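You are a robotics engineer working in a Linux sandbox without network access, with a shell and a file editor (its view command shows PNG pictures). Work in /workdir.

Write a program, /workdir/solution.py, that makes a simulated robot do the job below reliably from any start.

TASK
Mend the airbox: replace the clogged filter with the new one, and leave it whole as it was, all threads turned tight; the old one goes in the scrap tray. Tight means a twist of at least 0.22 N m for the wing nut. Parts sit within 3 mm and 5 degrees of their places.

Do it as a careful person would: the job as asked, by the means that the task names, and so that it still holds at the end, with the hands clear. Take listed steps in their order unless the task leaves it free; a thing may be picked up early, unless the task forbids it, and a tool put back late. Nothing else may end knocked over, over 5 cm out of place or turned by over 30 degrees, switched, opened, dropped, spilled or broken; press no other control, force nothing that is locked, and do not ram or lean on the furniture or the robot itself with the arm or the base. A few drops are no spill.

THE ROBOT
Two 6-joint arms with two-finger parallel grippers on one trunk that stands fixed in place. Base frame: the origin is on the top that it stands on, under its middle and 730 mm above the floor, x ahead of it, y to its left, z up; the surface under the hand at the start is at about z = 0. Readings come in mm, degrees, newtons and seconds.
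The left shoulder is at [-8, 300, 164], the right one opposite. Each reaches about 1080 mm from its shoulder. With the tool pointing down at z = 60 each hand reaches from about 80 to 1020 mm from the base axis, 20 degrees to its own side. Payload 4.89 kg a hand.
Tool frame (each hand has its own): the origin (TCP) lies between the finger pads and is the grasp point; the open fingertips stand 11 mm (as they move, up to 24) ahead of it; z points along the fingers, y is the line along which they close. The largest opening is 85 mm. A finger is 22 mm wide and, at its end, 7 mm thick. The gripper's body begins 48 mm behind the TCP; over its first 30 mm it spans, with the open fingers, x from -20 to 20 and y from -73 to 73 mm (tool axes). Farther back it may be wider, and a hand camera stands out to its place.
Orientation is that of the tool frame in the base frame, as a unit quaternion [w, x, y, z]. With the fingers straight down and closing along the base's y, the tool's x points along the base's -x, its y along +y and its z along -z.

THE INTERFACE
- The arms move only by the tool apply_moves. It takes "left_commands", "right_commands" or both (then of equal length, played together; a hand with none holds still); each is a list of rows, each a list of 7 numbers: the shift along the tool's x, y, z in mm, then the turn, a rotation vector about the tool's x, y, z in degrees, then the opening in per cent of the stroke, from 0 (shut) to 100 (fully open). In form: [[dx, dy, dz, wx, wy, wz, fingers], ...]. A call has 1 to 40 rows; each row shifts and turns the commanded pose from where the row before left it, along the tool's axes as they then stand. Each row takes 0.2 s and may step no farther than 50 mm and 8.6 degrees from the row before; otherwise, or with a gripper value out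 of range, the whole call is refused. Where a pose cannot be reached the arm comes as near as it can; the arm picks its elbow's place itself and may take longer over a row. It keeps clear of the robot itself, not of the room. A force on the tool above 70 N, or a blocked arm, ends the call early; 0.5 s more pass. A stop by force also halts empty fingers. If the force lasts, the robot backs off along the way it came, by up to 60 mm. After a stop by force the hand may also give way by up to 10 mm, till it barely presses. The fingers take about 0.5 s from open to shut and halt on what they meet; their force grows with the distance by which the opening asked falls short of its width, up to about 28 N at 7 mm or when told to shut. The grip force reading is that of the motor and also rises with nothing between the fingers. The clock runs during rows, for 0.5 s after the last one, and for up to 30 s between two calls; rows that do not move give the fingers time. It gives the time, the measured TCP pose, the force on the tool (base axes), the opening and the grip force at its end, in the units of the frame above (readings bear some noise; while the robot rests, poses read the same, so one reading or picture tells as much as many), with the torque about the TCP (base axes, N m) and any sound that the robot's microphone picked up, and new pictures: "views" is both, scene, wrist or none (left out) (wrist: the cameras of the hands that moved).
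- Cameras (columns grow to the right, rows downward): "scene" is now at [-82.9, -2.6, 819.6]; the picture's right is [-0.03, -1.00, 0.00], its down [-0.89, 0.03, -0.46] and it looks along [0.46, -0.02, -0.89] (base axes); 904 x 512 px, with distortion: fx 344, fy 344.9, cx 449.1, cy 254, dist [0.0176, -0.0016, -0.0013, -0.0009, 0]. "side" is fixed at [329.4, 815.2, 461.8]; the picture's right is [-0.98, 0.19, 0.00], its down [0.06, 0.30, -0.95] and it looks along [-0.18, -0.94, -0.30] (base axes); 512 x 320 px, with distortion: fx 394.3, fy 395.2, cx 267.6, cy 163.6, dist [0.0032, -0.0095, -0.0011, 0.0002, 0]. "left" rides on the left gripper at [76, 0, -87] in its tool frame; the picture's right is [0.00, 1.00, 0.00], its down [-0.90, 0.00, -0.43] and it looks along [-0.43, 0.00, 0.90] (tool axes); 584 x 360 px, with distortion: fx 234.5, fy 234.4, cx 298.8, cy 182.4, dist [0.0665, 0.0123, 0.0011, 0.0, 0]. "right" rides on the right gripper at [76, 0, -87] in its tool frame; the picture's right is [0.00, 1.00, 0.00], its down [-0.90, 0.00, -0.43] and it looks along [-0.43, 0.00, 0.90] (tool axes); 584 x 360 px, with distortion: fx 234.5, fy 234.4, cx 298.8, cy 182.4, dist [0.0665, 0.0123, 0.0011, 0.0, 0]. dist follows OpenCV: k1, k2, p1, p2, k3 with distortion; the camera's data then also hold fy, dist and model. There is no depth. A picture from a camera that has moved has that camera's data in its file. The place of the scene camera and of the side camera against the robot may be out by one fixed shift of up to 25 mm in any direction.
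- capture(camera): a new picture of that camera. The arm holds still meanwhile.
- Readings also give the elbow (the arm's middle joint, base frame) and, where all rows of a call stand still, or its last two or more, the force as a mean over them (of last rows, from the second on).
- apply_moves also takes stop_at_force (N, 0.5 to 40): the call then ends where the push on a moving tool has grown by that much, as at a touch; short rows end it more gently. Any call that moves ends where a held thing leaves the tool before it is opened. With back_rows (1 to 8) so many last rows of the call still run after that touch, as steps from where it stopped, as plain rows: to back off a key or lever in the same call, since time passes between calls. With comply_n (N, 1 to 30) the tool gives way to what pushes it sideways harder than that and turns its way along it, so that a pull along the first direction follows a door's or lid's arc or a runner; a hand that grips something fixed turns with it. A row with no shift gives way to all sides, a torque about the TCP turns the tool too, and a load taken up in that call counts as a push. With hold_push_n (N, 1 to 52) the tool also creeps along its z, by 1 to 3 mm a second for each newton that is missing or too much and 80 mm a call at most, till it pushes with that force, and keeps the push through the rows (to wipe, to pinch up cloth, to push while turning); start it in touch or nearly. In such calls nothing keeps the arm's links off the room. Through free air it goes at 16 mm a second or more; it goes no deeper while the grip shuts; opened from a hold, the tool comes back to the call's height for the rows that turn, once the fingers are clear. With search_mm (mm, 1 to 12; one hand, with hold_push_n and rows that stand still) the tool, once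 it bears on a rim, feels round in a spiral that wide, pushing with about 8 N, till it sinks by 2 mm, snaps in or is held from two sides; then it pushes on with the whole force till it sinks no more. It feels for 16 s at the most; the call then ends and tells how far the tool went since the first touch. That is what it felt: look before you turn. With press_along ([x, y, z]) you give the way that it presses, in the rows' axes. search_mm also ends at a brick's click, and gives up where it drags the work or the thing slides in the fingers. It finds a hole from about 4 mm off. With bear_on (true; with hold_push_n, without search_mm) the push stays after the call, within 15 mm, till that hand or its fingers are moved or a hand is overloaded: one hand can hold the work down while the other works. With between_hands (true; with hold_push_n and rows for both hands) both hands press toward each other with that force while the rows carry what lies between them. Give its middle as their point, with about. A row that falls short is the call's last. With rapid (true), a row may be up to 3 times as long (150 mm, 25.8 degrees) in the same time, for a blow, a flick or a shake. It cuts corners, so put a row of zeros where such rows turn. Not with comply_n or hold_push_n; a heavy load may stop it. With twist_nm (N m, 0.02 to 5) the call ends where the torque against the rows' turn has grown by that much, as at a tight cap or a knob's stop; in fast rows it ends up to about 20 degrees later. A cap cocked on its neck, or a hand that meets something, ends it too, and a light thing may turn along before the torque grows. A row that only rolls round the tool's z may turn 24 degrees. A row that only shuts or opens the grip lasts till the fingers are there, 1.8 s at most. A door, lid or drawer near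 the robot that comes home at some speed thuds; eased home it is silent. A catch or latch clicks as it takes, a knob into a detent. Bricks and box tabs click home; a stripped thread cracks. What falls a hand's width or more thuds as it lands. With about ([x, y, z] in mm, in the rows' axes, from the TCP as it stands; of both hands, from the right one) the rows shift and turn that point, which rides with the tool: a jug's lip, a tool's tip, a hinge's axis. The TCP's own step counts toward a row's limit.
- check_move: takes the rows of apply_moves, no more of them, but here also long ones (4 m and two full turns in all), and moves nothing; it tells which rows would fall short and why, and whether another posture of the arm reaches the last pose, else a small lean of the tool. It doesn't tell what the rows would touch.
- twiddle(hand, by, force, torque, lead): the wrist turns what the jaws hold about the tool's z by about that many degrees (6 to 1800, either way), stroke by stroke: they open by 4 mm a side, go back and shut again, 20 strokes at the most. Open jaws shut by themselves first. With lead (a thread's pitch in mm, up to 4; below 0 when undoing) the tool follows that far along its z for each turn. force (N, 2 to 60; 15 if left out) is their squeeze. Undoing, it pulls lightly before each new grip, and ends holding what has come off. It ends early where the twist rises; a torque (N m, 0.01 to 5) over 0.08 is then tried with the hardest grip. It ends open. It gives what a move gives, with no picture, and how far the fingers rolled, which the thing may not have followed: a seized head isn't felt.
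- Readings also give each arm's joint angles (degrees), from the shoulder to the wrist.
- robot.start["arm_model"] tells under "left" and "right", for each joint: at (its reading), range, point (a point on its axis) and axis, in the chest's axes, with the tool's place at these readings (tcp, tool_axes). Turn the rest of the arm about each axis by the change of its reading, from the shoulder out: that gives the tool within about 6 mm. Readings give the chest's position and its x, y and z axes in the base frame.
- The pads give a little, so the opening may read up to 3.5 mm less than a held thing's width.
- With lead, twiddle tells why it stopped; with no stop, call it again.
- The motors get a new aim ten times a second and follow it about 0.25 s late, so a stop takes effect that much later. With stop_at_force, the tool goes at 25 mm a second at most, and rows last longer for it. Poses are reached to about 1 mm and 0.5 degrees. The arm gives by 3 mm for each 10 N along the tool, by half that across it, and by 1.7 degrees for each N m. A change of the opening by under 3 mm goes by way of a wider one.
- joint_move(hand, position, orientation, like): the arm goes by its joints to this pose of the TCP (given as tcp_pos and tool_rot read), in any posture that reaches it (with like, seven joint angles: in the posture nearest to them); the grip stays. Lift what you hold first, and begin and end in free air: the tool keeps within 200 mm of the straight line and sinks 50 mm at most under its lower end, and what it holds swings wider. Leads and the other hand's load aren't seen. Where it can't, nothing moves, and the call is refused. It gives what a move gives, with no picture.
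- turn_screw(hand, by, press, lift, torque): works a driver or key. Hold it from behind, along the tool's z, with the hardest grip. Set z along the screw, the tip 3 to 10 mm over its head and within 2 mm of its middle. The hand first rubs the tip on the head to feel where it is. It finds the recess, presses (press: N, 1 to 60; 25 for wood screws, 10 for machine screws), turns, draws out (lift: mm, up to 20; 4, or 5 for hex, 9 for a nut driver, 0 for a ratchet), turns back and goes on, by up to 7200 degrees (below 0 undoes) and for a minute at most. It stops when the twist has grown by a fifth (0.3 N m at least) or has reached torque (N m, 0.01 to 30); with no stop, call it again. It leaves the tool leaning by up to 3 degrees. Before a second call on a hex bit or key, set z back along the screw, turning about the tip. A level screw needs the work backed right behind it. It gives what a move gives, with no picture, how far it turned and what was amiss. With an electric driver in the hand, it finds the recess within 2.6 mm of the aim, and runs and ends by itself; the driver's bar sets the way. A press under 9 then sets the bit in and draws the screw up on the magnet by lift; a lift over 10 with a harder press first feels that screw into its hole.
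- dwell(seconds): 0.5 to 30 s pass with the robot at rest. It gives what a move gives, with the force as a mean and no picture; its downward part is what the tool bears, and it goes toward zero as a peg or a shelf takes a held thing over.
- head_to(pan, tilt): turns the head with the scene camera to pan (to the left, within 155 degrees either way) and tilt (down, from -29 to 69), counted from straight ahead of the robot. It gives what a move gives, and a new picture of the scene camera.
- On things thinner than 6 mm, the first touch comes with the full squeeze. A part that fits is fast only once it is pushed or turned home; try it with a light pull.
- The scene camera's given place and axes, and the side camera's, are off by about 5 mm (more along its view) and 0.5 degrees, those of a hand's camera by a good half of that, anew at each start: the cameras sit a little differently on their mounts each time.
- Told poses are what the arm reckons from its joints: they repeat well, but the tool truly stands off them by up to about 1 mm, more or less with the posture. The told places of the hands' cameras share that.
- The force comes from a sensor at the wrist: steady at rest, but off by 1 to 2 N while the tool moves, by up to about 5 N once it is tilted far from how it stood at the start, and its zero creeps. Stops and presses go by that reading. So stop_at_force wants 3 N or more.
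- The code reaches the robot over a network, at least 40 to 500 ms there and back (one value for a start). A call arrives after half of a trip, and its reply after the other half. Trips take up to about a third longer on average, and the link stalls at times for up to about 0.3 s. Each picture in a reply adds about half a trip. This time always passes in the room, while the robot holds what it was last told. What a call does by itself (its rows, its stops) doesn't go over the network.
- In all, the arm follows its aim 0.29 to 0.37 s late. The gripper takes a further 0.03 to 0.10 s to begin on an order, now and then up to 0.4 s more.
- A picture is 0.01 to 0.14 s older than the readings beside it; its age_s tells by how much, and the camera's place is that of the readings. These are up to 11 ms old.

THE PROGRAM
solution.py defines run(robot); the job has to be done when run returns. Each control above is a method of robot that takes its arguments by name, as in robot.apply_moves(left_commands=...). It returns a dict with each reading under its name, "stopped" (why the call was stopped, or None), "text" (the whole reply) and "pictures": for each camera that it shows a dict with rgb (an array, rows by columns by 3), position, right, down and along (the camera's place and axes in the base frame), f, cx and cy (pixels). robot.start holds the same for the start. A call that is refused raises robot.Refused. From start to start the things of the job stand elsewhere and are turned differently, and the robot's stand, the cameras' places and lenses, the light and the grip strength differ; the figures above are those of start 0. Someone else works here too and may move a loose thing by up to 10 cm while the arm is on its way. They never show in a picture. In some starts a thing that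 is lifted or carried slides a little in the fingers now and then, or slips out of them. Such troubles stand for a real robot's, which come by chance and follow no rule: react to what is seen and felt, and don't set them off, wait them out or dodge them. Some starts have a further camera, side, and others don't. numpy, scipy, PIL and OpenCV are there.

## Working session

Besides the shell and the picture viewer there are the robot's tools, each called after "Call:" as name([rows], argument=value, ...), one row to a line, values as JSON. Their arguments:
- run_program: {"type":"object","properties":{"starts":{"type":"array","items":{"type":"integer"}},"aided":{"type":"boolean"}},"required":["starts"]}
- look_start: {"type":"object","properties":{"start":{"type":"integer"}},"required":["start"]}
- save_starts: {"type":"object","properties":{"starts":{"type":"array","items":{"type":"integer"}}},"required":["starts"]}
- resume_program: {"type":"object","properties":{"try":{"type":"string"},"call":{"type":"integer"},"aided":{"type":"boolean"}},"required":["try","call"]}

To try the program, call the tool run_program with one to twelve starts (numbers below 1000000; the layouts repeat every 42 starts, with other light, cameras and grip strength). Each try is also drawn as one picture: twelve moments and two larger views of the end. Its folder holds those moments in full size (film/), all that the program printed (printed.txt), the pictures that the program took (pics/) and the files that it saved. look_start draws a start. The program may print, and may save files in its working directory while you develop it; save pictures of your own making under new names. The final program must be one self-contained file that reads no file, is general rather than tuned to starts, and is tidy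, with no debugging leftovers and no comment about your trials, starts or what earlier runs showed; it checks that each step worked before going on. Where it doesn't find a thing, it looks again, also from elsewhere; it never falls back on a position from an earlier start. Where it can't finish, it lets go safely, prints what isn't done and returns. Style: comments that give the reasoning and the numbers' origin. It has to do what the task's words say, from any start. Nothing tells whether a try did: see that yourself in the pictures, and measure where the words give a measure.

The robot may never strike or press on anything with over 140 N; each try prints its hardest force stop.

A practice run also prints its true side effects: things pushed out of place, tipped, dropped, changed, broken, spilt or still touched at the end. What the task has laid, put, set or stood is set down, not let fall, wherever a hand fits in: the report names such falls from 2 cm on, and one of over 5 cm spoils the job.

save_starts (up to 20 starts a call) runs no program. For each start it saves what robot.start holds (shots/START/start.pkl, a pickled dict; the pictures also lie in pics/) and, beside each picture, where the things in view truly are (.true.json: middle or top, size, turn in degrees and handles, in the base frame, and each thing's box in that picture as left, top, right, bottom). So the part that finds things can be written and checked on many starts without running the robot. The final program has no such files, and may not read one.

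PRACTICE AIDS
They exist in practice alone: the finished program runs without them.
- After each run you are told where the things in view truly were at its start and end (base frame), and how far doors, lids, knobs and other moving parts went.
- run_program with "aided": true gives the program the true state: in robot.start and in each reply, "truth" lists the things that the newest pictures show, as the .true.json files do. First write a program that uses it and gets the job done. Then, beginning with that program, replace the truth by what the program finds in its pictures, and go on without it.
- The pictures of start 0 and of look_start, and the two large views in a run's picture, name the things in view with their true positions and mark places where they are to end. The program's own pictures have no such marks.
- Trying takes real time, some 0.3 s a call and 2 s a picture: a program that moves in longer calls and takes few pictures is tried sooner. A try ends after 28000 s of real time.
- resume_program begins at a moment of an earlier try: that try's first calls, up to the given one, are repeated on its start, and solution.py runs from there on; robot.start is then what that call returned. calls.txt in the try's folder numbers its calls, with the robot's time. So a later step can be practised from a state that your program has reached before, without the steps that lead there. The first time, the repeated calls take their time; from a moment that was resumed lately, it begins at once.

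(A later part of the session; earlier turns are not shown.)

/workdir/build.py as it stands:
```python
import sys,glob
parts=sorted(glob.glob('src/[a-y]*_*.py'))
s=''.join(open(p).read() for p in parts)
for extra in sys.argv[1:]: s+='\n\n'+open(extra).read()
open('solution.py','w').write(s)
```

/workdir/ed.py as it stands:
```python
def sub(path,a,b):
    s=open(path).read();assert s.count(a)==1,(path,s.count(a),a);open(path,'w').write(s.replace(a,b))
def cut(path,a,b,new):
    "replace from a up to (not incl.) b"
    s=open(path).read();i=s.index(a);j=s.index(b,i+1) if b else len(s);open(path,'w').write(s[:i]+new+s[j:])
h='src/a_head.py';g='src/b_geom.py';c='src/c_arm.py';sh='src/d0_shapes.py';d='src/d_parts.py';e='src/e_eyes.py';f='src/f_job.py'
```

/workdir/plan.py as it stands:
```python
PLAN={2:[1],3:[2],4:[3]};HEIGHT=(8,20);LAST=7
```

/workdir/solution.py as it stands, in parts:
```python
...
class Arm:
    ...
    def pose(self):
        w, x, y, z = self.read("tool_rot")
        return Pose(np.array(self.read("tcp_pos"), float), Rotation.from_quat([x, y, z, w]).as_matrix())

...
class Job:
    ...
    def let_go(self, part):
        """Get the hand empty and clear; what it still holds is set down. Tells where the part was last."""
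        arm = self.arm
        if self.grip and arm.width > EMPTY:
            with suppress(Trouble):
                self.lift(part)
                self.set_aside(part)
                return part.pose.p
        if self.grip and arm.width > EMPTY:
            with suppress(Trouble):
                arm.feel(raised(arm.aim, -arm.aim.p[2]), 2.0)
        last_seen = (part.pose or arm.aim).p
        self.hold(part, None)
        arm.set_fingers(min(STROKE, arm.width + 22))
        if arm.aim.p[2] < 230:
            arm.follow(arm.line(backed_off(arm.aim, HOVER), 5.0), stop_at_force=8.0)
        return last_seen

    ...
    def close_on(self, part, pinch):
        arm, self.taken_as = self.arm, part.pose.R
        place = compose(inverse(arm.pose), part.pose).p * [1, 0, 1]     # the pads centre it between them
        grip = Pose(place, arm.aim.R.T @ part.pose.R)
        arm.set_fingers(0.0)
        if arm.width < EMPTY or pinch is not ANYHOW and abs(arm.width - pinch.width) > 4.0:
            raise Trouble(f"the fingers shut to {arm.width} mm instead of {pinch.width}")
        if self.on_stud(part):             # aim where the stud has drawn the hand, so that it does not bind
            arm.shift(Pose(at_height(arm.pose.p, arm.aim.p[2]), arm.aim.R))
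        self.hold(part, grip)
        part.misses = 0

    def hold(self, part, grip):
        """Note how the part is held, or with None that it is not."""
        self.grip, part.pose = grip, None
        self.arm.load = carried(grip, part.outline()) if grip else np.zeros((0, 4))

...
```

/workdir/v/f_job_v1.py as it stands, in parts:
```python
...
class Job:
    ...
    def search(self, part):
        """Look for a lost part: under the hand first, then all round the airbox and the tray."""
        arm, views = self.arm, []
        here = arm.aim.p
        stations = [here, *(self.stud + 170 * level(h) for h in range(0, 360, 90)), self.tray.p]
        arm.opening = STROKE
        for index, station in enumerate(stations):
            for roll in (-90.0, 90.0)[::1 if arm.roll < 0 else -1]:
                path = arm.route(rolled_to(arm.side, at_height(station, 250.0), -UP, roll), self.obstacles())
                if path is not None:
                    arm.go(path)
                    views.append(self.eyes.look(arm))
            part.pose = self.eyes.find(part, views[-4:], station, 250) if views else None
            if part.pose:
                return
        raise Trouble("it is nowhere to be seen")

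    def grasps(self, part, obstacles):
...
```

Call:
run_program(starts=[2,3,17,7], aided=true)

```text
start 2: the program ran to its end; ended at 215 s after 111 calls; force stops 0; side effects: cleaner nut is still touched; picture: runs/039_start2/film.png
truly, at the start (base frame, mm): new filter middle [277.0, -133.0, 33.0], turned 151.0 degrees; airbox cover middle [130.0, -100.0, 121.0], turned -90.0 degrees; wing nut middle [130.0, -100.0, 174.0], turned -90.0 degrees; scrap tray top [140.0, 230.0, 4.0], turned -90.0 degrees; leaflet middle [468.0, -135.0, 133.0], turned -84.0 degrees
truly, at the end (base frame, mm): new filter middle [277.0, -133.0, 33.0], turned 151.0 degrees; airbox cover middle [130.0, -100.0, 121.0], turned -90.0 degrees; wing nut middle [130.0, -100.0, 208.0], turned -84.0 degrees; scrap tray top [140.0, 230.0, 4.0], turned -90.0 degrees; leaflet middle [468.0, -135.0, 133.0], turned -84.0 degrees; scrap tray middle [140.0, 230.0, 15.0], turned -90.0 degrees
Traceback (most recent call last):
  File "solution.py", line 1659, in run
    try: run_job(Spy(robot))
         ~~~~~~~^^^^^^^^^^^^
  File "solution.py", line 1591, in run
    step()
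    ~~~~^^
  File "solution.py", line 1033, in <lambda>
    ("take the wing nut off", lambda: self.bring(self.nut, self.set_aside)),
                                      ~~~~~~~~~~^^^^^^^^^^^^^^^^^^^^^^^^^^
  File "solution.py", line 1222, in bring
    return finish(part)
  File "solution.py", line 1411, in set_aside
    for rest, least, spot in product(self.rests(part), (ROOM, 0.0), spots[:80]):
                                     ~~~~~~~~~~^^^^^^
  File "solution.py", line 1401, in rests
    return [STANDING] + [Pose(part.shape.rest_height(R) * UP - R @ part.shape.middle, R) for R in (tipped, self.taken_as)]
                              ~~~~~~~~~~~~~~~~~~~~~~^^^
  File "solution.py", line 538, in rest_height
    return -((self.edges - self.middle) @ R[2]).min()
                                          ~^^^
TypeError: 'NoneType' object is not subscriptable

start 3: the program ran to its end; ended at 221 s after 109 calls; force stops 0; side effects: cleaner nut is still touched; picture: runs/039_start3/film.png
truly, at the start (base frame, mm): new filter middle [275.0, 251.0, 33.0], turned 131.0 degrees; airbox cover middle [170.0, 100.0, 121.0], turned 90.0 degrees; wing nut middle [170.0, 100.0, 174.0], turned 90.0 degrees; scrap tray top [160.0, -230.0, 4.0], turned 90.0 degrees
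truly, at the end (base frame, mm): new filter middle [275.0, 251.0, 33.0], turned 131.0 degrees; airbox cover middle [170.0, 100.0, 121.0], turned 90.0 degrees; wing nut middle [169.0, 99.0, 208.0], turned -132.0 degrees; scrap tray top [160.0, -230.0, 4.0], turned 90.0 degrees; leaflet middle [-180.0, 146.0, 133.0], turned 93.0 degrees; scrap tray middle [160.0, -230.0, 15.0], turned 90.0 degrees
Traceback (most recent call last):
  File "solution.py", line 1659, in run
    try: run_job(Spy(robot))
         ~~~~~~~^^^^^^^^^^^^
  File "solution.py", line 1591, in run
    step()
    ~~~~^^
  File "solution.py", line 1033, in <lambda>
    ("take the wing nut off", lambda: self.bring(self.nut, self.set_aside)),
                                      ~~~~~~~~~~^^^^^^^^^^^^^^^^^^^^^^^^^^
  File "solution.py", line 1222, in bring
    return finish(part)
  File "solution.py", line 1411, in set_aside
    for rest, least, spot in product(self.rests(part), (ROOM, 0.0), spots[:80]):
                                     ~~~~~~~~~~^^^^^^
  File "solution.py", line 1401, in rests
    return [STANDING] + [Pose(part.shape.rest_height(R) * UP - R @ part.shape.middle, R) for R in (tipped, self.taken_as)]
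                              ~~~~~~~~~~~~~~~~~~~~~~^^^
  File "solution.py", line 538, in rest_height
    return -((self.edges - self.middle) @ R[2]).min()
                                          ~^^^
TypeError: 'NoneType' object is not subscriptable

start 17: the program ran to its end; ended at 215 s after 105 calls; force stops 0; side effects: cleaner nut is still touched; picture: runs/039_start17/film.png
truly, at the start (base frame, mm): new filter middle [381.0, 193.0, 33.0], turned 7.0 degrees; airbox cover middle [370.0, 0.0, 121.0], turned 90.0 degrees; wing nut middle [370.0, 0.0, 174.0], turned 90.0 degrees; scrap tray top [360.0, -330.0, 4.0], turned 90.0 degrees; scrap tray middle [360.0, -330.0, 15.0], turned 90.0 degrees; leaflet middle [171.0, 83.0, 133.0], turned 87.0 degrees
truly, at the end (base frame, mm): new filter middle [381.0, 193.0, 33.0], turned 7.0 degrees; airbox cover middle [370.0, 0.0, 121.0], turned 90.0 degrees; wing nut middle [369.0, 0.0, 208.0], turned -157.0 degrees; scrap tray top [360.0, -330.0, 4.0], turned 90.0 degrees; leaflet middle [171.0, 83.0, 133.0], turned 87.0 degrees; scrap tray middle [360.0, -330.0, 15.0], turned 90.0 degrees
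Traceback (most recent call last):
  File "solution.py", line 1659, in run
    try: run_job(Spy(robot))
         ~~~~~~~^^^^^^^^^^^^
  File "solution.py", line 1591, in run
    step()
    ~~~~^^
  File "solution.py", line 1033, in <lambda>
    ("take the wing nut off", lambda: self.bring(self.nut, self.set_aside)),
                                      ~~~~~~~~~~^^^^^^^^^^^^^^^^^^^^^^^^^^
  File "solution.py", line 1222, in bring
    return finish(part)
  File "solution.py", line 1411, in set_aside
    for rest, least, spot in product(self.rests(part), (ROOM, 0.0), spots[:80]):
                                     ~~~~~~~~~~^^^^^^
  File "solution.py", line 1401, in rests
    return [STANDING] + [Pose(part.shape.rest_height(R) * UP - R @ part.shape.middle, R) for R in (tipped, self.taken_as)]
                              ~~~~~~~~~~~~~~~~~~~~~~^^^
  File "solution.py", line 538, in rest_height
    return -((self.edges - self.middle) @ R[2]).min()
                                          ~^^^
TypeError: 'NoneType' object is not subscriptable

start 7: the program ran to its end; ended at 246 s after 110 calls; force stops 0; side effects: cleaner nut is still touched; picture: runs/039_start7/film.png
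truly, at the start (base frame, mm): new filter middle [289.0, -202.0, 33.0], turned 63.0 degrees; airbox cover middle [130.0, -100.0, 121.0], turned -90.0 degrees; wing nut middle [130.0, -100.0, 174.0], turned -90.0 degrees; scrap tray top [140.0, 230.0, 4.0], turned -90.0 degrees; leaflet middle [477.0, -33.0, 133.0], turned -79.0 degrees
truly, at the end (base frame, mm): new filter middle [289.0, -202.0, 33.0], turned 63.0 degrees; airbox cover middle [130.0, -100.0, 121.0], turned -90.0 degrees; wing nut middle [130.0, -100.0, 208.0], turned -83.0 degrees; scrap tray top [140.0, 230.0, 4.0], turned -90.0 degrees; leaflet middle [477.0, -33.0, 133.0], turned -79.0 degrees; scrap tray middle [140.0, 230.0, 15.0], turned -90.0 degrees
Traceback (most recent call last):
  File "solution.py", line 1659, in run
    try: run_job(Spy(robot))
         ~~~~~~~^^^^^^^^^^^^
  File "solution.py", line 1591, in run
    step()
    ~~~~^^
  File "solution.py", line 1033, in <lambda>
    ("take the wing nut off", lambda: self.bring(self.nut, self.set_aside)),
                                      ~~~~~~~~~~^^^^^^^^^^^^^^^^^^^^^^^^^^
  File "solution.py", line 1222, in bring
    return finish(part)
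  File "solution.py", line 1411, in set_aside
    for rest, least, spot in product(self.rests(part), (ROOM, 0.0), spots[:80]):
                                     ~~~~~~~~~~^^^^^^
  File "solution.py", line 1401, in rests
    return [STANDING] + [Pose(part.shape.rest_height(R) * UP - R @ part.shape.middle, R) for R in (tipped, self.taken_as)]
                              ~~~~~~~~~~~~~~~~~~~~~~^^^
  File "solution.py", line 538, in rest_height
    return -((self.edges - self.middle) @ R[2]).min()
                                          ~^^^
TypeError: 'NoneType' object is not subscriptable
```

```bash
cd /workdir && python3 - <<'E'
from ed import *
sub(f,"        arm, self.taken_as = self.arm, part.pose.R\n","        arm = self.arm\n")
sub(f,"""        self.grip, part.pose = grip, None
""","""        if part.pose:
            self.taken_as = part.pose.R
        self.grip, part.pose = grip, None
""")
E
python3 build.py dev.py dev_drop.py plan.py; python3 -m pyflakes solution.py 2>&1 | head; python3 -m pylint --version 2>&1 | head -1
```

```text
python3.13: No module named pyflakes
python3.13: No module named pylint
```

Call:
run_program(starts=[2,3,17,7], aided=true)

```text
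start 2: the program ran to its end; ended at 779 s after 417 calls; force stops 0; side effects: none; picture: runs/040_start2/film.png
truly, at the start (base frame, mm): new filter middle [277.0, -133.0, 33.0], turned 151.0 degrees; airbox cover middle [130.0, -100.0, 121.0], turned -90.0 degrees; wing nut middle [130.0, -100.0, 174.0], turned -90.0 degrees; scrap tray top [140.0, 230.0, 4.0], turned -90.0 degrees; leaflet middle [468.0, -135.0, 133.0], turned -84.0 degrees
truly, at the end (base frame, mm): new filter middle [277.0, -133.0, 33.0], turned 151.0 degrees; airbox cover middle [109.0, 9.0, 43.0], turned -45.0 degrees; wing nut middle [291.0, -235.0, 10.0], turned 90.0 degrees; clogged filter middle [130.0, -100.0, 111.0], turned -90.0 degrees; scrap tray top [140.0, 230.0, 4.0], turned -90.0 degrees; scrap tray middle [140.0, 230.0, 15.0], turned -90.0 degrees; leaflet middle [468.0, -135.0, 133.0], turned -84.0 degrees
DROPPED cover found [176.8 -12.3  42.5]/y82/t89
cover: it is no longer there
cover: it is no longer there
cover: it is no longer there
cover: the fingers met something on their way down
cover: the fingers met something on their way down
cover: it slipped out of the fingers
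cover: the fingers met something on their way down
cover: it slipped out of the fingers
cover: the fingers met something on their way down
cover: the fingers met something on their way down
cover: there is no way to it
cover: there is no way to it
Stopped: the cover could not be handled. Not done: take the cover off; drop; put the clogged filter in the tray; drop; fit the new filter; fit the cover; screw the wing nut on tight

start 3: the program ran to its end; ended at 786 s after 378 calls; force stops 0; side effects: none; picture: runs/040_start3/film.png
truly, at the start (base frame, mm): new filter middle [275.0, 251.0, 33.0], turned 131.0 degrees; airbox cover middle [170.0, 100.0, 121.0], turned 90.0 degrees; wing nut middle [170.0, 100.0, 174.0], turned 90.0 degrees; scrap tray top [160.0, -230.0, 4.0], turned 90.0 degrees
truly, at the end (base frame, mm): 
DROPPED cover found [ 95.1 -81.5  85.8]/y90/t180
cover: the fingers met something on their way down
cover: the fingers met something on their way down
cover: the fingers met something on their way down
cover: the fingers met something on their way down
cover: the fingers met something on their way down
cover: there is no way to it
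cover: it slipped out of the fingers
cover: there is no way to it
cover: there is no way to it
cover: there is no way to it
cover: there is no way to it
cover: there is no way to it
Stopped: the cover could not be handled. Not done: take the cover off; drop; put the clogged filter in the tray; drop; fit the new filter; fit the cover; screw the wing nut on tight

start 17: the program ran to its end; ended at 799 s after 413 calls; force stops 1, the hardest at 72 N; side effects: none; picture: runs/040_start17/film.png
truly, at the start (base frame, mm): new filter middle [381.0, 193.0, 33.0], turned 7.0 degrees; airbox cover middle [370.0, 0.0, 121.0], turned 90.0 degrees; wing nut middle [370.0, 0.0, 174.0], turned 90.0 degrees; scrap tray top [360.0, -330.0, 4.0], turned 90.0 degrees; scrap tray middle [360.0, -330.0, 15.0], turned 90.0 degrees; leaflet middle [171.0, 83.0, 133.0], turned 87.0 degrees
truly, at the end (base frame, mm): new filter middle [381.0, 193.0, 33.0], turned 7.0 degrees; airbox cover middle [280.0, -88.0, 46.0], turned 165.0 degrees; wing nut middle [370.0, 310.0, 10.0], turned -150.0 degrees; clogged filter middle [370.0, 0.0, 111.0], turned 90.0 degrees; scrap tray top [359.0, -322.0, 4.0], turned 89.0 degrees; leaflet middle [165.0, 85.0, 133.0], turned 85.0 degrees; scrap tray middle [359.0, -322.0, 15.0], turned 89.0 degrees
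cover: no drop place
DROPPED cover found [ 414.1 -135.9   80.8]/y90/t179
cover: the fingers met something on their way down
cover: the fingers met something on their way down
cover: the fingers met something on their way down
cover: the fingers met something on their way down
cover: the fingers met something on their way down
cover: the fingers met something on their way down
cover: the fingers met something on their way down
cover: the fingers met something on their way down
cover: the fingers met something on their way down
cover: the fingers met something on their way down
cover: there is no way to it
cover: there is no way to it
Stopped: the cover could not be handled. Not done: take the cover off; drop; put the clogged filter in the tray; drop; fit the new filter; fit the cover; screw the wing nut on tight

start 7: the program ran to its end; ended at 669 s after 297 calls; force stops 0; side effects: none; picture: runs/040_start7/film.png
truly, at the start (base frame, mm): new filter middle [289.0, -202.0, 33.0], turned 63.0 degrees; airbox cover middle [130.0, -100.0, 121.0], turned -90.0 degrees; wing nut middle [130.0, -100.0, 174.0], turned -90.0 degrees; scrap tray top [140.0, 230.0, 4.0], turned -90.0 degrees; leaflet middle [477.0, -33.0, 133.0], turned -79.0 degrees
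truly, at the end (base frame, mm): new filter middle [289.0, -202.0, 33.0], turned 63.0 degrees; airbox cover middle [246.0, -6.0, 43.0], turned 55.0 degrees; wing nut middle [300.0, -100.0, 10.0], turned -60.0 degrees; clogged filter middle [130.0, -100.0, 111.0], turned -90.0 degrees; scrap tray top [140.0, 230.0, 4.0], turned -90.0 degrees; leaflet middle [477.0, -33.0, 133.0], turned -79.0 degrees; scrap tray middle [140.0, 230.0, 15.0], turned -90.0 degrees
DROPPED cover found [249.2  -6.5  81.2]/y90/t177
cover: there is no way to it
cover: there is no way to it
cover: there is no way to it
cover: there is no way to it
cover: there is no way to it
cover: there is no way to it
cover: there is no way to it
cover: there is no way to it
cover: there is no way to it
cover: there is no way to it
cover: there is no way to it
cover: there is no way to it
Stopped: the cover could not be handled. Not done: take the cover off; drop; put the clogged filter in the tray; drop; fit the new filter; fit the cover; screw the wing nut on tight
```

```bash
cd /workdir; sed -n '/DROP cover/,$p' runs/040_start2/out.txt | cut -c1-200 | head -90
```

```text
  DROP cover [258.3  -9.1  61.7]/y-36/t78
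   266.6 #13 find_fallen cover . . [130.1 -99.8 194.7] -> (1.18, [190.6  23.2  79.9]/y-71/t176) 
   277.9 #15 find_fallen cover . . [130.1 -99.8 194.7] -> (0.78, [176.8 -12.3  42.5]/y172/t89) 
   277.9 #15 look_closely cover [190.6  23.2  79.9]/y-71/t176 -> True @[190.   21.3 140.6]/y37/t180 w85.3 r-90 F[ 0.2 -0.2  0.1] T0.0
   277.9 #15 search cover [221.2  10.6   0. ] -> None @[190.   21.3 140.6]/y37/t180 w85.3 r-90 F[ 0.2 -0.2  0.1] T0.0
DROPPED cover found [176.8 -12.3  42.5]/y82/t89
   277.9 #15 make_way cover -> None @[190.   21.3 140.6]/y37/t180 w85.3 r-90 F[ 0.2 -0.2  0.1] T0.0
   282.4 #15 approach cover . -> (P38.0/73.0, [189.6  80.4  52. ]/y82/t151) @[193.1 107.7  99.9]/y82/t151 w62.3 r-76 F[ 0.6  0.  -0.2] T0.0
   282.4 #16 find_again cover . False -> (0.39, [166.4 -23.   42.5]/y79/t89) 
   282.4 #16 make_way cover -> None @[193.1 107.7  99.9]/y82/t151 w62.3 r-76 F[ 0.6  0.  -0.2] T0.0
   284.4 #16 approach cover . -> (P38.0/73.0, [184.8  68.8  52. ]/y79/t151) @[190.2  95.9 100. ]/y79/t151 w62.3 r-77 F[ 0.4  0.  -0.9] T0.0
   284.4 #17 find_again cover . False -> (0.39, [165.8 -22.2  42.5]/y78/t89) 
   291.6 #18 find_again cover . False -> (0.25, [172.8 -31.1  42.5]/y84/t89) 
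   291.6 #18 take cover -> RAISED @[185.   68.3  51.7]/y79/t151 w62.3 r-70 F[ 0.7  0.  -0.2] T-0.01
cover: it is no longer there
   296.9 #18 let_go cover -> [166.4 -23.   42.5] @[190.3  95.2  99.5]/y79/t150 w84.2 r-78 F[ 0.4 -0.3 -0.7] T-0.01
   309.7 #20 find_fallen cover . . [130.1 -99.8 194.7] -> (2.96, [201.4   6.7  76.7]/y-18/t142) 
   320.9 #22 find_fallen cover . . [130.1 -99.8 194.7] -> (0.74, [178.5 -24.   47.6]/y163/t93) 
   320.9 #22 look_closely cover [201.4   6.7  76.7]/y-18/t142 -> True @[177.3  17.2 147.2]/y35/t180 w84.2 r-90 F[-0.2 -0.1 -0.2] T0.01
   320.9 #22 search cover [166.4 -23.   42.5] -> None @[177.3  17.2 147.2]/y35/t180 w84.2 r-90 F[-0.2 -0.1 -0.2] T0.01
   320.9 #22 make_way cover -> None @[177.3  17.2 147.2]/y35/t180 w84.2 r-90 F[-0.2 -0.1 -0.2] T0.01
   325.3 #22 approach cover . -> (P38.0/73.0, [205.9  65.9  51.2]/y73/t147) @[215.3  94.4  96.7]/y73/t147 w62.3 r-90 F[ 0.2  0.2 -0.6] T0.03
   325.3 #23 find_again cover . False -> (0.31, [162.3 -32.   47.6]/y-105/t93) 
   325.3 #23 make_way cover -> None @[215.3  94.4  96.7]/y73/t147 w62.3 r-90 F[ 0.2  0.2 -0.6] T0.03
   327.3 #23 approach cover . -> (P38.0/73.0, [186.1  59.   51.2]/y75/t147) @[194.   87.6  97.1]/y75/t147 w62.3 r-84 F[ 0.9 -0.1 -0.6] T-0.04
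   327.3 #24 find_again cover . False -> (0.44, [150.4 -23.8  47.6]/y-123/t93) 
   327.3 #24 make_way cover -> None @[194.   87.6  97.1]/y75/t147 w62.3 r-84 F[ 0.9 -0.1 -0.6] T-0.04
   330.5 #24 approach cover . -> (P38.0/73.0, [203.2  57.2  46.3]/y57/t132) @[225.4  90.9  82.8]/y57/t132 w62.3 r-124 F[ 0.6  0.5 -0.4] T0.02
   330.5 #25 find_again cover . False -> (0.33, [140.5 -25.9  47.6]/y-132/t93) 
   330.5 #25 make_way cover -> None @[225.4  90.9  82.8]/y57/t132 w62.3 r-124 F[ 0.6  0.5 -0.4] T0.02
   332.8 #25 approach cover . -> (P38.0/73.0, [205.5  45.7  46.3]/y48/t132) @[232.6  75.5  82.9]/y48/t132 w62.3 r-129 F[-0.1  0.7 -1.2] T0.11
   332.8 #26 find_again cover . False -> (0.24, [134.7 -18.6  47.6]/y-139/t93) 
   332.8 #26 take cover -> RAISED @[232.6  75.5  82.9]/y48/t132 w62.3 r-129 F[-0.1  0.7 -1.2] T0.11
cover: it is no longer there
   338.2 #26 let_go cover -> [140.5 -25.9  47.6] @[260.5 106.2 120.2]/y47/t132 w84.2 r-136 F[-0.1  0.  -1. ] T0.05
   350.3 #28 find_fallen cover . . [130.1 -99.8 194.7] -> (0.88, [217.6  12.4  48.7]/y-94/t92) 
   361.6 #30 find_fallen cover . . [130.1 -99.8 194.7] -> (0.79, [180.1 -24.9  47.5]/y166/t91) 
   361.6 #30 look_closely cover [217.6  12.4  48.7]/y-94/t92 -> True @[174.9  15.7 150.9]/y34/t180 w84.2 r-90 F[-0.1 -0.4  0.2] T0.01
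   361.6 #30 search cover [140.5 -25.9  47.6] -> None @[174.9  15.7 150.9]/y34/t180 w84.2 r-90 F[-0.1 -0.4  0.2] T0.01
   361.6 #30 make_way cover -> None @[174.9  15.7 150.9]/y34/t180 w84.2 r-90 F[-0.1 -0.4  0.2] T0.01
   365.9 #30 approach cover . -> (P38.0/73.0, [202.7  66.3  53.3]/y76/t149) @[210.1  94.4  99.9]/y76/t148 w62.3 r-84 F[ 0.1  0.1 -0.4] T0.02
   365.9 #31 find_again cover . False -> (0.33, [164.6 -31.   47.5]/y-103/t91) 
   365.9 #31 make_way cover -> None @[210.1  94.4  99.9]/y76/t148 w62.3 r-84 F[ 0.1  0.1 -0.4] T0.02
   368.0 #31 approach cover . -> (P38.0/73.0, [185.9  60.5  53.3]/y77/t149) @[192.9  88.6  99.8]/y77/t149 w62.3 r-80 F[ 0.8  0.5 -0.7] T-0.03
   368.0 #32 find_again cover . False -> (0.43, [149.8 -20.6  47.5]/y-126/t91) 
   368.0 #32 make_way cover -> None @[192.9  88.6  99.8]/y77/t149 w62.3 r-80 F[ 0.8  0.5 -0.7] T-0.03
   371.1 #32 approach cover . -> (P38.0/73.0, [206.   58.1  48.5]/y54/t134) @[230.   90.6  86.4]/y54/t133 w62.3 r-125 F[ 0.8  0.3 -0.9] T0.0
   371.1 #33 find_again cover . False -> (0.32, [145.1 -19.   47.5]/y-132/t91) 
   381.0 #34 find_again cover . False -> (0.24, [154.3 -23.6  47.5]/y-122/t91) 
   381.0 #34 take cover -> RAISED @[205.4  58.   48. ]/y54/t134 w62.3 r-115 F[ 0.7  0.7 -0.8] T0.02
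cover: it is no longer there
   386.4 #34 let_go cover -> [149.8 -20.6  47.5] @[228.4  90.6  86.1]/y54/t134 w84.2 r-124 F[ 0.8  0.6 -0.9] T0.01
   398.7 #36 find_fallen cover . . [130.1 -99.8 194.7] -> (3.00, [195.9   2.5  77.3]/y-14/t142) 
   410.1 #38 find_fallen cover . . [130.1 -99.8 194.7] -> (0.71, [170.  -27.   45.4]/y159/t91) 
   410.1 #38 look_closely cover [195.9   2.5  77.3]/y-14/t142 -> True @[171.4  14.2 147.2]/y34/t180 w84.2 r-90 F[ 0.4  0.1 -0.2] T0.0
   410.1 #38 search cover [149.8 -20.6  47.5] -> None @[171.4  14.2 147.2]/y34/t180 w84.2 r-90 F[ 0.4  0.1 -0.2] T0.0
   410.1 #38 make_way cover -> None @[171.4  14.2 147.2]/y34/t180 w84.2 r-90 F[ 0.4  0.1 -0.2] T0.0
   414.9 #38 approach cover . -> (P38.0/73.0, [205.5  63.   47.6]/y69/t134) @[219.5  99.4  85.9]/y68/t135 w62.3 r-111 F[ 1.1  0.3 -0.6] T-0.03
   414.9 #39 find_again cover . False -> (0.34, [171.4 -32.9  45.4]/y-91/t91) 
   414.9 #39 make_way cover -> None @[219.5  99.4  85.9]/y68/t135 w62.3 r-111 F[ 1.1  0.3 -0.6] T-0.03
   419.1 #39 approach cover . -> (P38.0/73.0, [173.   56.7  56.6]/y89/t164) @[172.6  71.4 109.4]/y89/t164 w62.3 r-48 F[ 0.6  0.2 -0.2] T-0.01
   419.1 #40 find_again cover . False -> (0.50, [149.9 -25.9  45.4]/y-122/t91) 
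   419.1 #40 make_way cover -> None @[172.6  71.4 109.4]/y89/t164 w62.3 r-48 F[ 0.6  0.2 -0.2] T-0.01
   422.7 #40 approach cover . -> (P38.0/73.0, [201.5  55.9  47.6]/y58/t134) @[222.1  88.8  86. ]/y58/t134 w62.3 r-120 F[ 0.6  0.3 -0.7] T0.02
   422.7 #41 find_again cover . False -> (0.34, [144.8 -28.6  45.4]/y-122/t91) 
   422.7 #41 make_way cover -> None @[222.1  88.8  86. ]/y58/t134 w62.3 r-120 F[ 0.6  0.3 -0.7] T0.02
   424.8 #41 approach cover . -> (P38.0/73.0, [195.8  53.6  47.6]/y58/t134) @[216.5  87.3  85.7]/y58/t134 w62.3 r-118 F[ 0.7  0.7 -0.5] T0.03
   424.8 #42 find_again cover . False -> (0.39, [141.4 -28.4  45.4]/y-124/t91) 
   stop 429.4 [196.3  55.   49. ]/y58/t134 stopped in row 8 (left hand): the force on the tool changed by as much as was asked; the c []
   429.4 #42 take cover -> RAISED @[196.3  55.   49. ]/y58/t134 w62.3 r-109 F[ 0.5  0.7 -0.9] T0.02
cover: the fingers met something on their way down
   434.2 #42 let_go cover -> [144.8 -28.6  45.4] @[217.5  88.6  88. ]/y58/t134 w84.2 r-119 F[ 0.6  0.2 -1. ] T-0.01
   446.5 #44 find_fallen cover . . [130.1 -99.8 194.7] -> (1.27, [147.5  17.   80.8]/y32/t176) 
   457.8 #46 find_fallen cover . . [130.1 -99.8 194.7] -> (1.51, [144.1  16.6  85.8]/y9/t180) 
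   457.8 #46 look_closely cover [147.5  17.   80.8]/y32/t176 -> True @[145.1  16.5 141.7]/y31/t180 w84.2 r-90 F[0.2 0.2 0.1] T0.02
   457.8 #46 search cover [144.8 -28.6  45.4] -> None @[145.1  16.5 141.7]/y31/t180 w84.2 r-90 F[0.2 0.2 0.1] T0.02
   457.8 #46 make_way cover -> None @[145.1  16.5 141.7]/y31/t180 w84.2 r-90 F[0.2 0.2 0.1] T0.02
   469.2 #46 approach cover . -> (P38.0/73.0, [157.5  30.   14.6]/y-135/t120) @[191.   64.6  42.4]/y-135/t120 w62.3 r39 F[ 0.7  0.2 -0.5] T0.02
   469.2 #47 find_again cover . False -> (0.89, [145.8  17.6  85.8]/y90/t180) 
   stop 478.3 [171.9  45.1  26.2]/y-135/t121 stopped in row 4 (left hand): the force on the tool changed by as much as was asked; the c []
   478.3 #47 take cover -> RAISED @[171.9  45.1  26.2]/y-135/t121 w62.3 r45 F[ 0.8  1.8 -1.5] T0.01
cover: the fingers met something on their way down
   483.3 #47 let_go cover -> [144.1  16.6  85.8] @[205.9  78.3  54.2]/y-135/t121 w84.2 r37 F[ 0.5  0.7 -1.2] T0.06
   496.2 #49 find_fallen cover . . [130.1 -99.8 194.7] -> (0.77, [135.9   9.3  80.4]/y-9/t174) 
   507.2 #51 find_fallen cover . . [130.1 -99.8 194.7] -> (1.48, [135.1   9.7  81.7]/y12/t179) 
   507.2 #51 look_closely cover [135.9   9.3  80.4]/y-9/t174 -> True @[139.9  11.  141. ]/y-150/t180 w84.2 r90 F[0.3 0.  0. ] T0.0
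   507.2 #51 search cover [144.1  16.6  85.8] -> None @[139.9  11.  141. ]/y-150/t180 w84.2 r90 F[0.3 0.  0. ] T0.0
   507.2 #51 make_way cover -> None @[139.9  11.  141. ]/y-150/t180 w84.2 r90 F[0.3 0.  0. ] T0.0
   512.6 #51 approach cover . -> (P38.0/73.0, [149.   22.4  10.4]/y-136/t120) @[182.5  55.5  37.6]/y-137/t120 w62.3 r41 F[ 0.7  0.5 -1. ] T0.05
   512.6 #52 find_again cover . False -> (0.94, [131.1   5.4  81.7]/y93/t179) 
```

View /workdir/runs/040_start2/film.png

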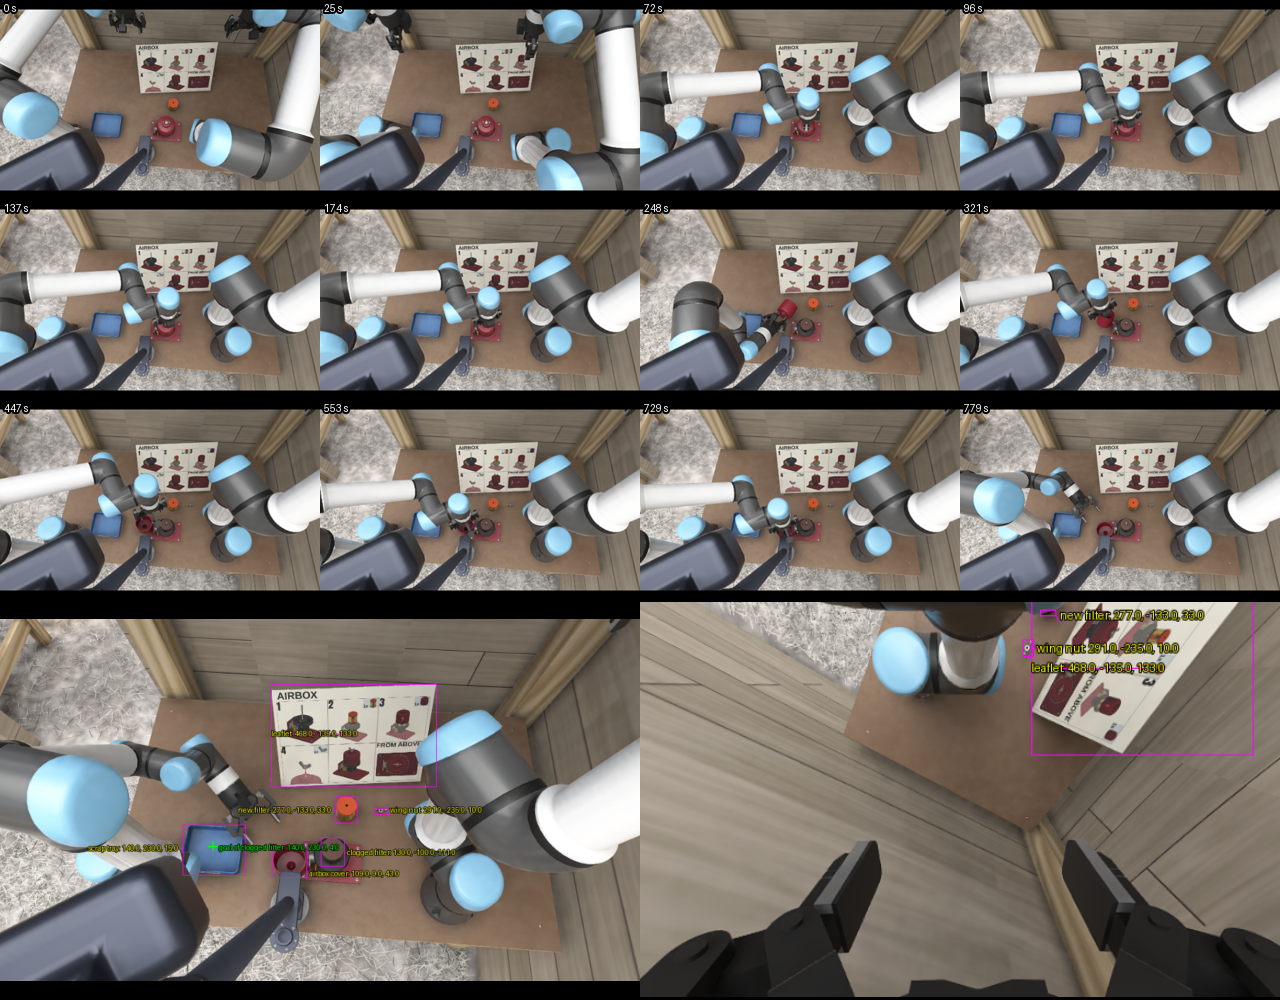

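```bash
cd /workdir; python3 build.py dev.py
```

```text
(no output)
```

Call:
run_program(starts=[16,81,27,8,9,13,38,100,101,102,103,104], aided=true)

```text
start 16: the program ran to its end; ended at 429 s after 203 calls; force stops 0; side effects: none; picture: runs/041_start16/film.png
truly, at the start (base frame, mm): new filter middle [80.0, -276.0, 33.0], turned 92.0 degrees; airbox cover middle [130.0, -100.0, 121.0], turned -90.0 degrees; wing nut middle [130.0, -100.0, 174.0], turned -90.0 degrees; scrap tray top [140.0, 230.0, 4.0], turned -90.0 degrees; leaflet middle [475.0, -191.0, 133.0], turned -98.0 degrees
truly, at the end (base frame, mm): new filter middle [80.0, -276.0, 33.0], turned 92.0 degrees; airbox cover middle [130.0, -100.0, 121.0], turned -90.0 degrees; wing nut middle [130.0, -100.0, 178.0], turned -81.0 degrees; scrap tray top [140.0, 230.0, 4.0], turned -90.0 degrees; leaflet middle [475.0, -191.0, 133.0], turned -98.0 degrees
wing nut: it slipped out of the fingers
wing nut: the fingers shut to 37.4 mm instead of 12.4
Stopped: it is nowhere to be seen. Not done: take the wing nut off; take the cover off; put the clogged filter in the tray; fit the new filter; fit the cover; screw the wing nut on tight

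start 81: the program ran to its end; ended at 438 s after 202 calls; force stops 0; side effects: none; picture: runs/041_start81/film.png
truly, at the start (base frame, mm): new filter middle [242.0, 292.0, 33.0], turned -179.0 degrees; airbox cover middle [170.0, 100.0, 121.0], turned 90.0 degrees; wing nut middle [170.0, 100.0, 174.0], turned 90.0 degrees; scrap tray top [160.0, -230.0, 4.0], turned 90.0 degrees
truly, at the end (base frame, mm): new filter middle [242.0, 292.0, 33.0], turned -179.0 degrees; airbox cover middle [170.0, 100.0, 121.0], turned 90.0 degrees; wing nut middle [138.0, 161.0, 16.0], turned -120.0 degrees; scrap tray top [160.0, -230.0, 4.0], turned 90.0 degrees; scrap tray middle [160.0, -230.0, 15.0], turned 90.0 degrees
wing nut: it slipped out of the fingers
Stopped: it is nowhere to be seen. Not done: take the wing nut off; take the cover off; put the clogged filter in the tray; fit the new filter; fit the cover; screw the wing nut on tight

start 27: the program ran to its end; ended at 606 s after 308 calls; force stops 0; side effects: none; picture: runs/041_start27/film.png
truly, at the start (base frame, mm): new filter middle [132.0, -289.0, 33.0], turned 101.0 degrees; airbox cover middle [130.0, -100.0, 121.0], turned -90.0 degrees; wing nut middle [130.0, -100.0, 174.0], turned -90.0 degrees; scrap tray top [140.0, 230.0, 4.0], turned -90.0 degrees; leaflet middle [375.0, 20.0, 133.0], turned -100.0 degrees
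truly, at the end (base frame, mm): new filter middle [130.0, -100.0, 111.0], turned 101.0 degrees; airbox cover middle [129.0, -100.0, 121.0], turned -90.0 degrees; wing nut middle [130.0, -100.0, 173.0], turned 83.0 degrees; clogged filter middle [141.0, 230.0, 37.0], turned 119.0 degrees; scrap tray top [140.0, 230.0, 4.0], turned -90.0 degrees; leaflet middle [375.0, 20.0, 133.0], turned -100.0 degrees; scrap tray middle [140.0, 230.0, 15.0], turned -90.0 degrees
The airbox is mended.

start 8: the program ran to its end; ended at 606 s after 335 calls; force stops 0; side effects: none; picture: runs/041_start8/film.png
truly, at the start (base frame, mm): new filter middle [138.0, -238.0, 33.0], turned 28.0 degrees; airbox cover middle [130.0, -100.0, 121.0], turned -90.0 degrees; wing nut middle [130.0, -100.0, 174.0], turned -90.0 degrees; scrap tray top [140.0, 230.0, 4.0], turned -90.0 degrees; leaflet middle [404.0, -230.0, 133.0], turned -93.0 degrees
truly, at the end (base frame, mm): new filter middle [130.0, -101.0, 111.0], turned 27.0 degrees; airbox cover middle [130.0, -100.0, 121.0], turned -90.0 degrees; wing nut middle [130.0, -100.0, 173.0], turned -87.0 degrees; clogged filter middle [141.0, 226.0, 37.0], turned 34.0 degrees; scrap tray top [140.0, 230.0, 4.0], turned -90.0 degrees; leaflet middle [404.0, -230.0, 133.0], turned -93.0 degrees; scrap tray middle [140.0, 230.0, 15.0], turned -90.0 degrees
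wing nut: it slipped out of the fingers
The airbox is mended.

start 9: the program ran to its end; ended at 672 s after 325 calls; force stops 0; side effects: none; picture: runs/041_start9/film.png
truly, at the start (base frame, mm): new filter middle [8.0, -152.0, 33.0], turned -5.0 degrees; airbox cover middle [130.0, -100.0, 121.0], turned -90.0 degrees; wing nut middle [130.0, -100.0, 174.0], turned -90.0 degrees; scrap tray top [140.0, 230.0, 4.0], turned -90.0 degrees; leaflet middle [424.0, -100.0, 133.0], turned -91.0 degrees
truly, at the end (base frame, mm): new filter middle [130.0, -100.0, 111.0], turned 3.0 degrees; airbox cover middle [130.0, -100.0, 121.0], turned -90.0 degrees; wing nut middle [130.0, -100.0, 173.0], turned -89.0 degrees; clogged filter middle [143.0, 228.0, 37.0], turned 30.0 degrees; scrap tray top [140.0, 230.0, 4.0], turned -90.0 degrees; leaflet middle [424.0, -100.0, 133.0], turned -91.0 degrees; scrap tray middle [140.0, 230.0, 15.0], turned -90.0 degrees
cover: it slipped out of the fingers
The airbox is mended.

start 13: the program ran to its end; ended at 938 s after 507 calls; force stops 0; side effects: none; picture: runs/041_start13/film.png
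truly, at the start (base frame, mm): new filter middle [230.0, -207.0, 33.0], turned -46.0 degrees; airbox cover middle [130.0, -100.0, 121.0], turned -90.0 degrees; wing nut middle [130.0, -100.0, 174.0], turned -90.0 degrees; scrap tray top [140.0, 230.0, 4.0], turned -90.0 degrees; leaflet middle [429.0, -100.0, 133.0], turned -89.0 degrees
truly, at the end (base frame, mm): new filter middle [131.0, -101.0, 111.0], turned -46.0 degrees; airbox cover middle [130.0, -100.0, 121.0], turned -90.0 degrees; wing nut middle [130.0, -100.0, 173.0], turned 89.0 degrees; clogged filter middle [141.0, 226.0, 37.0], turned 117.0 degrees; scrap tray top [140.0, 230.0, 4.0], turned -90.0 degrees; leaflet middle [429.0, -100.0, 133.0], turned -89.0 degrees; scrap tray middle [140.0, 230.0, 15.0], turned -90.0 degrees
wing nut: it slipped out of the fingers
wing nut: it slipped out of the fingers
wing nut: it needs a better grip
wing nut: the fingers shut to 0.0 mm instead of 38.0
wing nut: the fingers shut to 0.0 mm instead of 38.0
wing nut: it needs a better grip
wing nut: the fingers shut to 0.0 mm instead of 38.0
wing nut: it needs a better grip
wing nut: it needs a better grip
The airbox is mended.

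start 38: the program ran to its end; ended at 656 s after 322 calls; force stops 0; side effects: none; picture: runs/041_start38/film.png
truly, at the start (base frame, mm): new filter middle [47.0, -278.0, 33.0], turned -138.0 degrees; airbox cover middle [130.0, -100.0, 121.0], turned -90.0 degrees; wing nut middle [130.0, -100.0, 174.0], turned -90.0 degrees; scrap tray top [140.0, 230.0, 4.0], turned -90.0 degrees; leaflet middle [391.0, -26.0, 133.0], turned -79.0 degrees
truly, at the end (base frame, mm): new filter middle [130.0, -100.0, 111.0], turned -137.0 degrees; airbox cover middle [130.0, -100.0, 121.0], turned -95.0 degrees; wing nut middle [130.0, -100.0, 173.0], turned 88.0 degrees; clogged filter middle [139.0, 227.0, 37.0], turned 119.0 degrees; scrap tray top [140.0, 230.0, 4.0], turned -90.0 degrees; leaflet middle [391.0, -26.0, 133.0], turned -79.0 degrees; scrap tray middle [140.0, 230.0, 15.0], turned -90.0 degrees
cover: it slipped out of the fingers
The airbox is mended.

start 100: the program ran to its end; ended at 604 s after 329 calls; force stops 0; side effects: none; picture: runs/041_start100/film.png
truly, at the start (base frame, mm): new filter middle [80.0, -276.0, 33.0], turned 92.0 degrees; airbox cover middle [130.0, -100.0, 121.0], turned -90.0 degrees; wing nut middle [130.0, -100.0, 174.0], turned -90.0 degrees; scrap tray top [140.0, 230.0, 4.0], turned -90.0 degrees; leaflet middle [475.0, -191.0, 133.0], turned -98.0 degrees
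truly, at the end (base frame, mm): airbox cover middle [131.0, -99.0, 121.0], turned -91.0 degrees; wing nut middle [130.0, -100.0, 173.0], turned -93.0 degrees; clogged filter middle [140.0, 228.0, 37.0], turned 119.0 degrees; scrap tray top [140.0, 230.0, 4.0], turned -90.0 degrees; leaflet middle [475.0, -191.0, 133.0], turned -98.0 degrees; scrap tray middle [140.0, 230.0, 15.0], turned -90.0 degrees
new filter: it slipped out of the fingers
The airbox is mended.

start 101: the program ran to its end; ended at 599 s after 297 calls; force stops 0; side effects: none; picture: runs/041_start101/film.png
truly, at the start (base frame, mm): new filter middle [381.0, 193.0, 33.0], turned 7.0 degrees; airbox cover middle [370.0, 0.0, 121.0], turned 90.0 degrees; wing nut middle [370.0, 0.0, 174.0], turned 90.0 degrees; scrap tray top [360.0, -330.0, 4.0], turned 90.0 degrees; scrap tray middle [360.0, -330.0, 15.0], turned 90.0 degrees
truly, at the end (base frame, mm): new filter middle [370.0, -1.0, 111.0], turned 7.0 degrees; airbox cover middle [369.0, -1.0, 121.0], turned 90.0 degrees; wing nut middle [370.0, 0.0, 173.0], turned 13.0 degrees; clogged filter middle [363.0, -328.0, 37.0], turned -119.0 degrees; scrap tray top [360.0, -330.0, 4.0], turned 90.0 degrees; leaflet middle [171.0, 83.0, 133.0], turned 87.0 degrees; scrap tray middle [360.0, -330.0, 15.0], turned 90.0 degrees
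The airbox is mended.

start 102: the program ran to its end; ended at 1443 s after 724 calls; force stops 0; side effects: none; picture: runs/041_start102/film.png
truly, at the start (base frame, mm): new filter middle [237.0, -342.0, 33.0], turned 132.0 degrees; airbox cover middle [130.0, -100.0, 121.0], turned -90.0 degrees; wing nut middle [130.0, -100.0, 174.0], turned -90.0 degrees; scrap tray top [140.0, 230.0, 4.0], turned -90.0 degrees; leaflet middle [340.0, 12.0, 133.0], turned -92.0 degrees
truly, at the end (base frame, mm): new filter middle [130.0, -101.0, 111.0], turned 132.0 degrees; airbox cover middle [130.0, -100.0, 121.0], turned -89.0 degrees; wing nut middle [130.0, -100.0, 173.0], turned 86.0 degrees; clogged filter middle [142.0, 228.0, 37.0], turned 119.0 degrees; scrap tray top [140.0, 230.0, 4.0], turned -90.0 degrees; leaflet middle [340.0, 12.0, 133.0], turned -92.0 degrees; scrap tray middle [140.0, 230.0, 15.0], turned -90.0 degrees
wing nut: there is no free place for it
wing nut: there is no free place for it
wing nut: the fingers shut to 0.0 mm instead of 12.4
wing nut: there is no free place for it
wing nut: there is no free place for it
wing nut: the fingers shut to 37.1 mm instead of 12.4
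wing nut: there is no free place for it
wing nut: it slipped out of the fingers
wing nut: there is no free place for it
cover: there is no way to it
cover: the fingers met something on their way down
cover: the fingers shut to 0.0 mm instead of 38.0
wing nut: it needs a better grip
The airbox is mended.

start 103: the program ran to its end; ended at 621 s after 320 calls; force stops 0; side effects: none; picture: runs/041_start103/film.png
truly, at the start (base frame, mm): new filter middle [119.0, -226.0, 33.0], turned -48.0 degrees; airbox cover middle [130.0, -100.0, 121.0], turned -90.0 degrees; wing nut middle [130.0, -100.0, 174.0], turned -90.0 degrees; scrap tray top [140.0, 230.0, 4.0], turned -90.0 degrees; leaflet middle [389.0, -131.0, 133.0], turned -73.0 degrees
truly, at the end (base frame, mm): new filter middle [130.0, -100.0, 111.0], turned -48.0 degrees; airbox cover middle [130.0, -100.0, 121.0], turned -90.0 degrees; wing nut middle [130.0, -100.0, 173.0], turned -99.0 degrees; clogged filter middle [141.0, 228.0, 37.0], turned 119.0 degrees; scrap tray top [140.0, 230.0, 4.0], turned -90.0 degrees; leaflet middle [389.0, -131.0, 133.0], turned -73.0 degrees; scrap tray middle [140.0, 230.0, 15.0], turned -90.0 degrees
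The airbox is mended.

start 104: the program ran to its end; ended at 591 s after 303 calls; force stops 0; side effects: none; picture: runs/041_start104/film.png
truly, at the start (base frame, mm): new filter middle [93.0, -224.0, 33.0], turned 173.0 degrees; airbox cover middle [130.0, -100.0, 121.0], turned -90.0 degrees; wing nut middle [130.0, -100.0, 174.0], turned -90.0 degrees; scrap tray top [140.0, 230.0, 4.0], turned -90.0 degrees; leaflet middle [414.0, -146.0, 133.0], turned -92.0 degrees
truly, at the end (base frame, mm): new filter middle [130.0, -100.0, 111.0], turned 173.0 degrees; airbox cover middle [130.0, -100.0, 121.0], turned -90.0 degrees; wing nut middle [130.0, -100.0, 173.0], turned -95.0 degrees; clogged filter middle [139.0, 228.0, 37.0], turned 119.0 degrees; leaflet middle [414.0, -146.0, 133.0], turned -92.0 degrees; scrap tray middle [140.0, 230.0, 15.0], turned -90.0 degrees
The airbox is mended.
```

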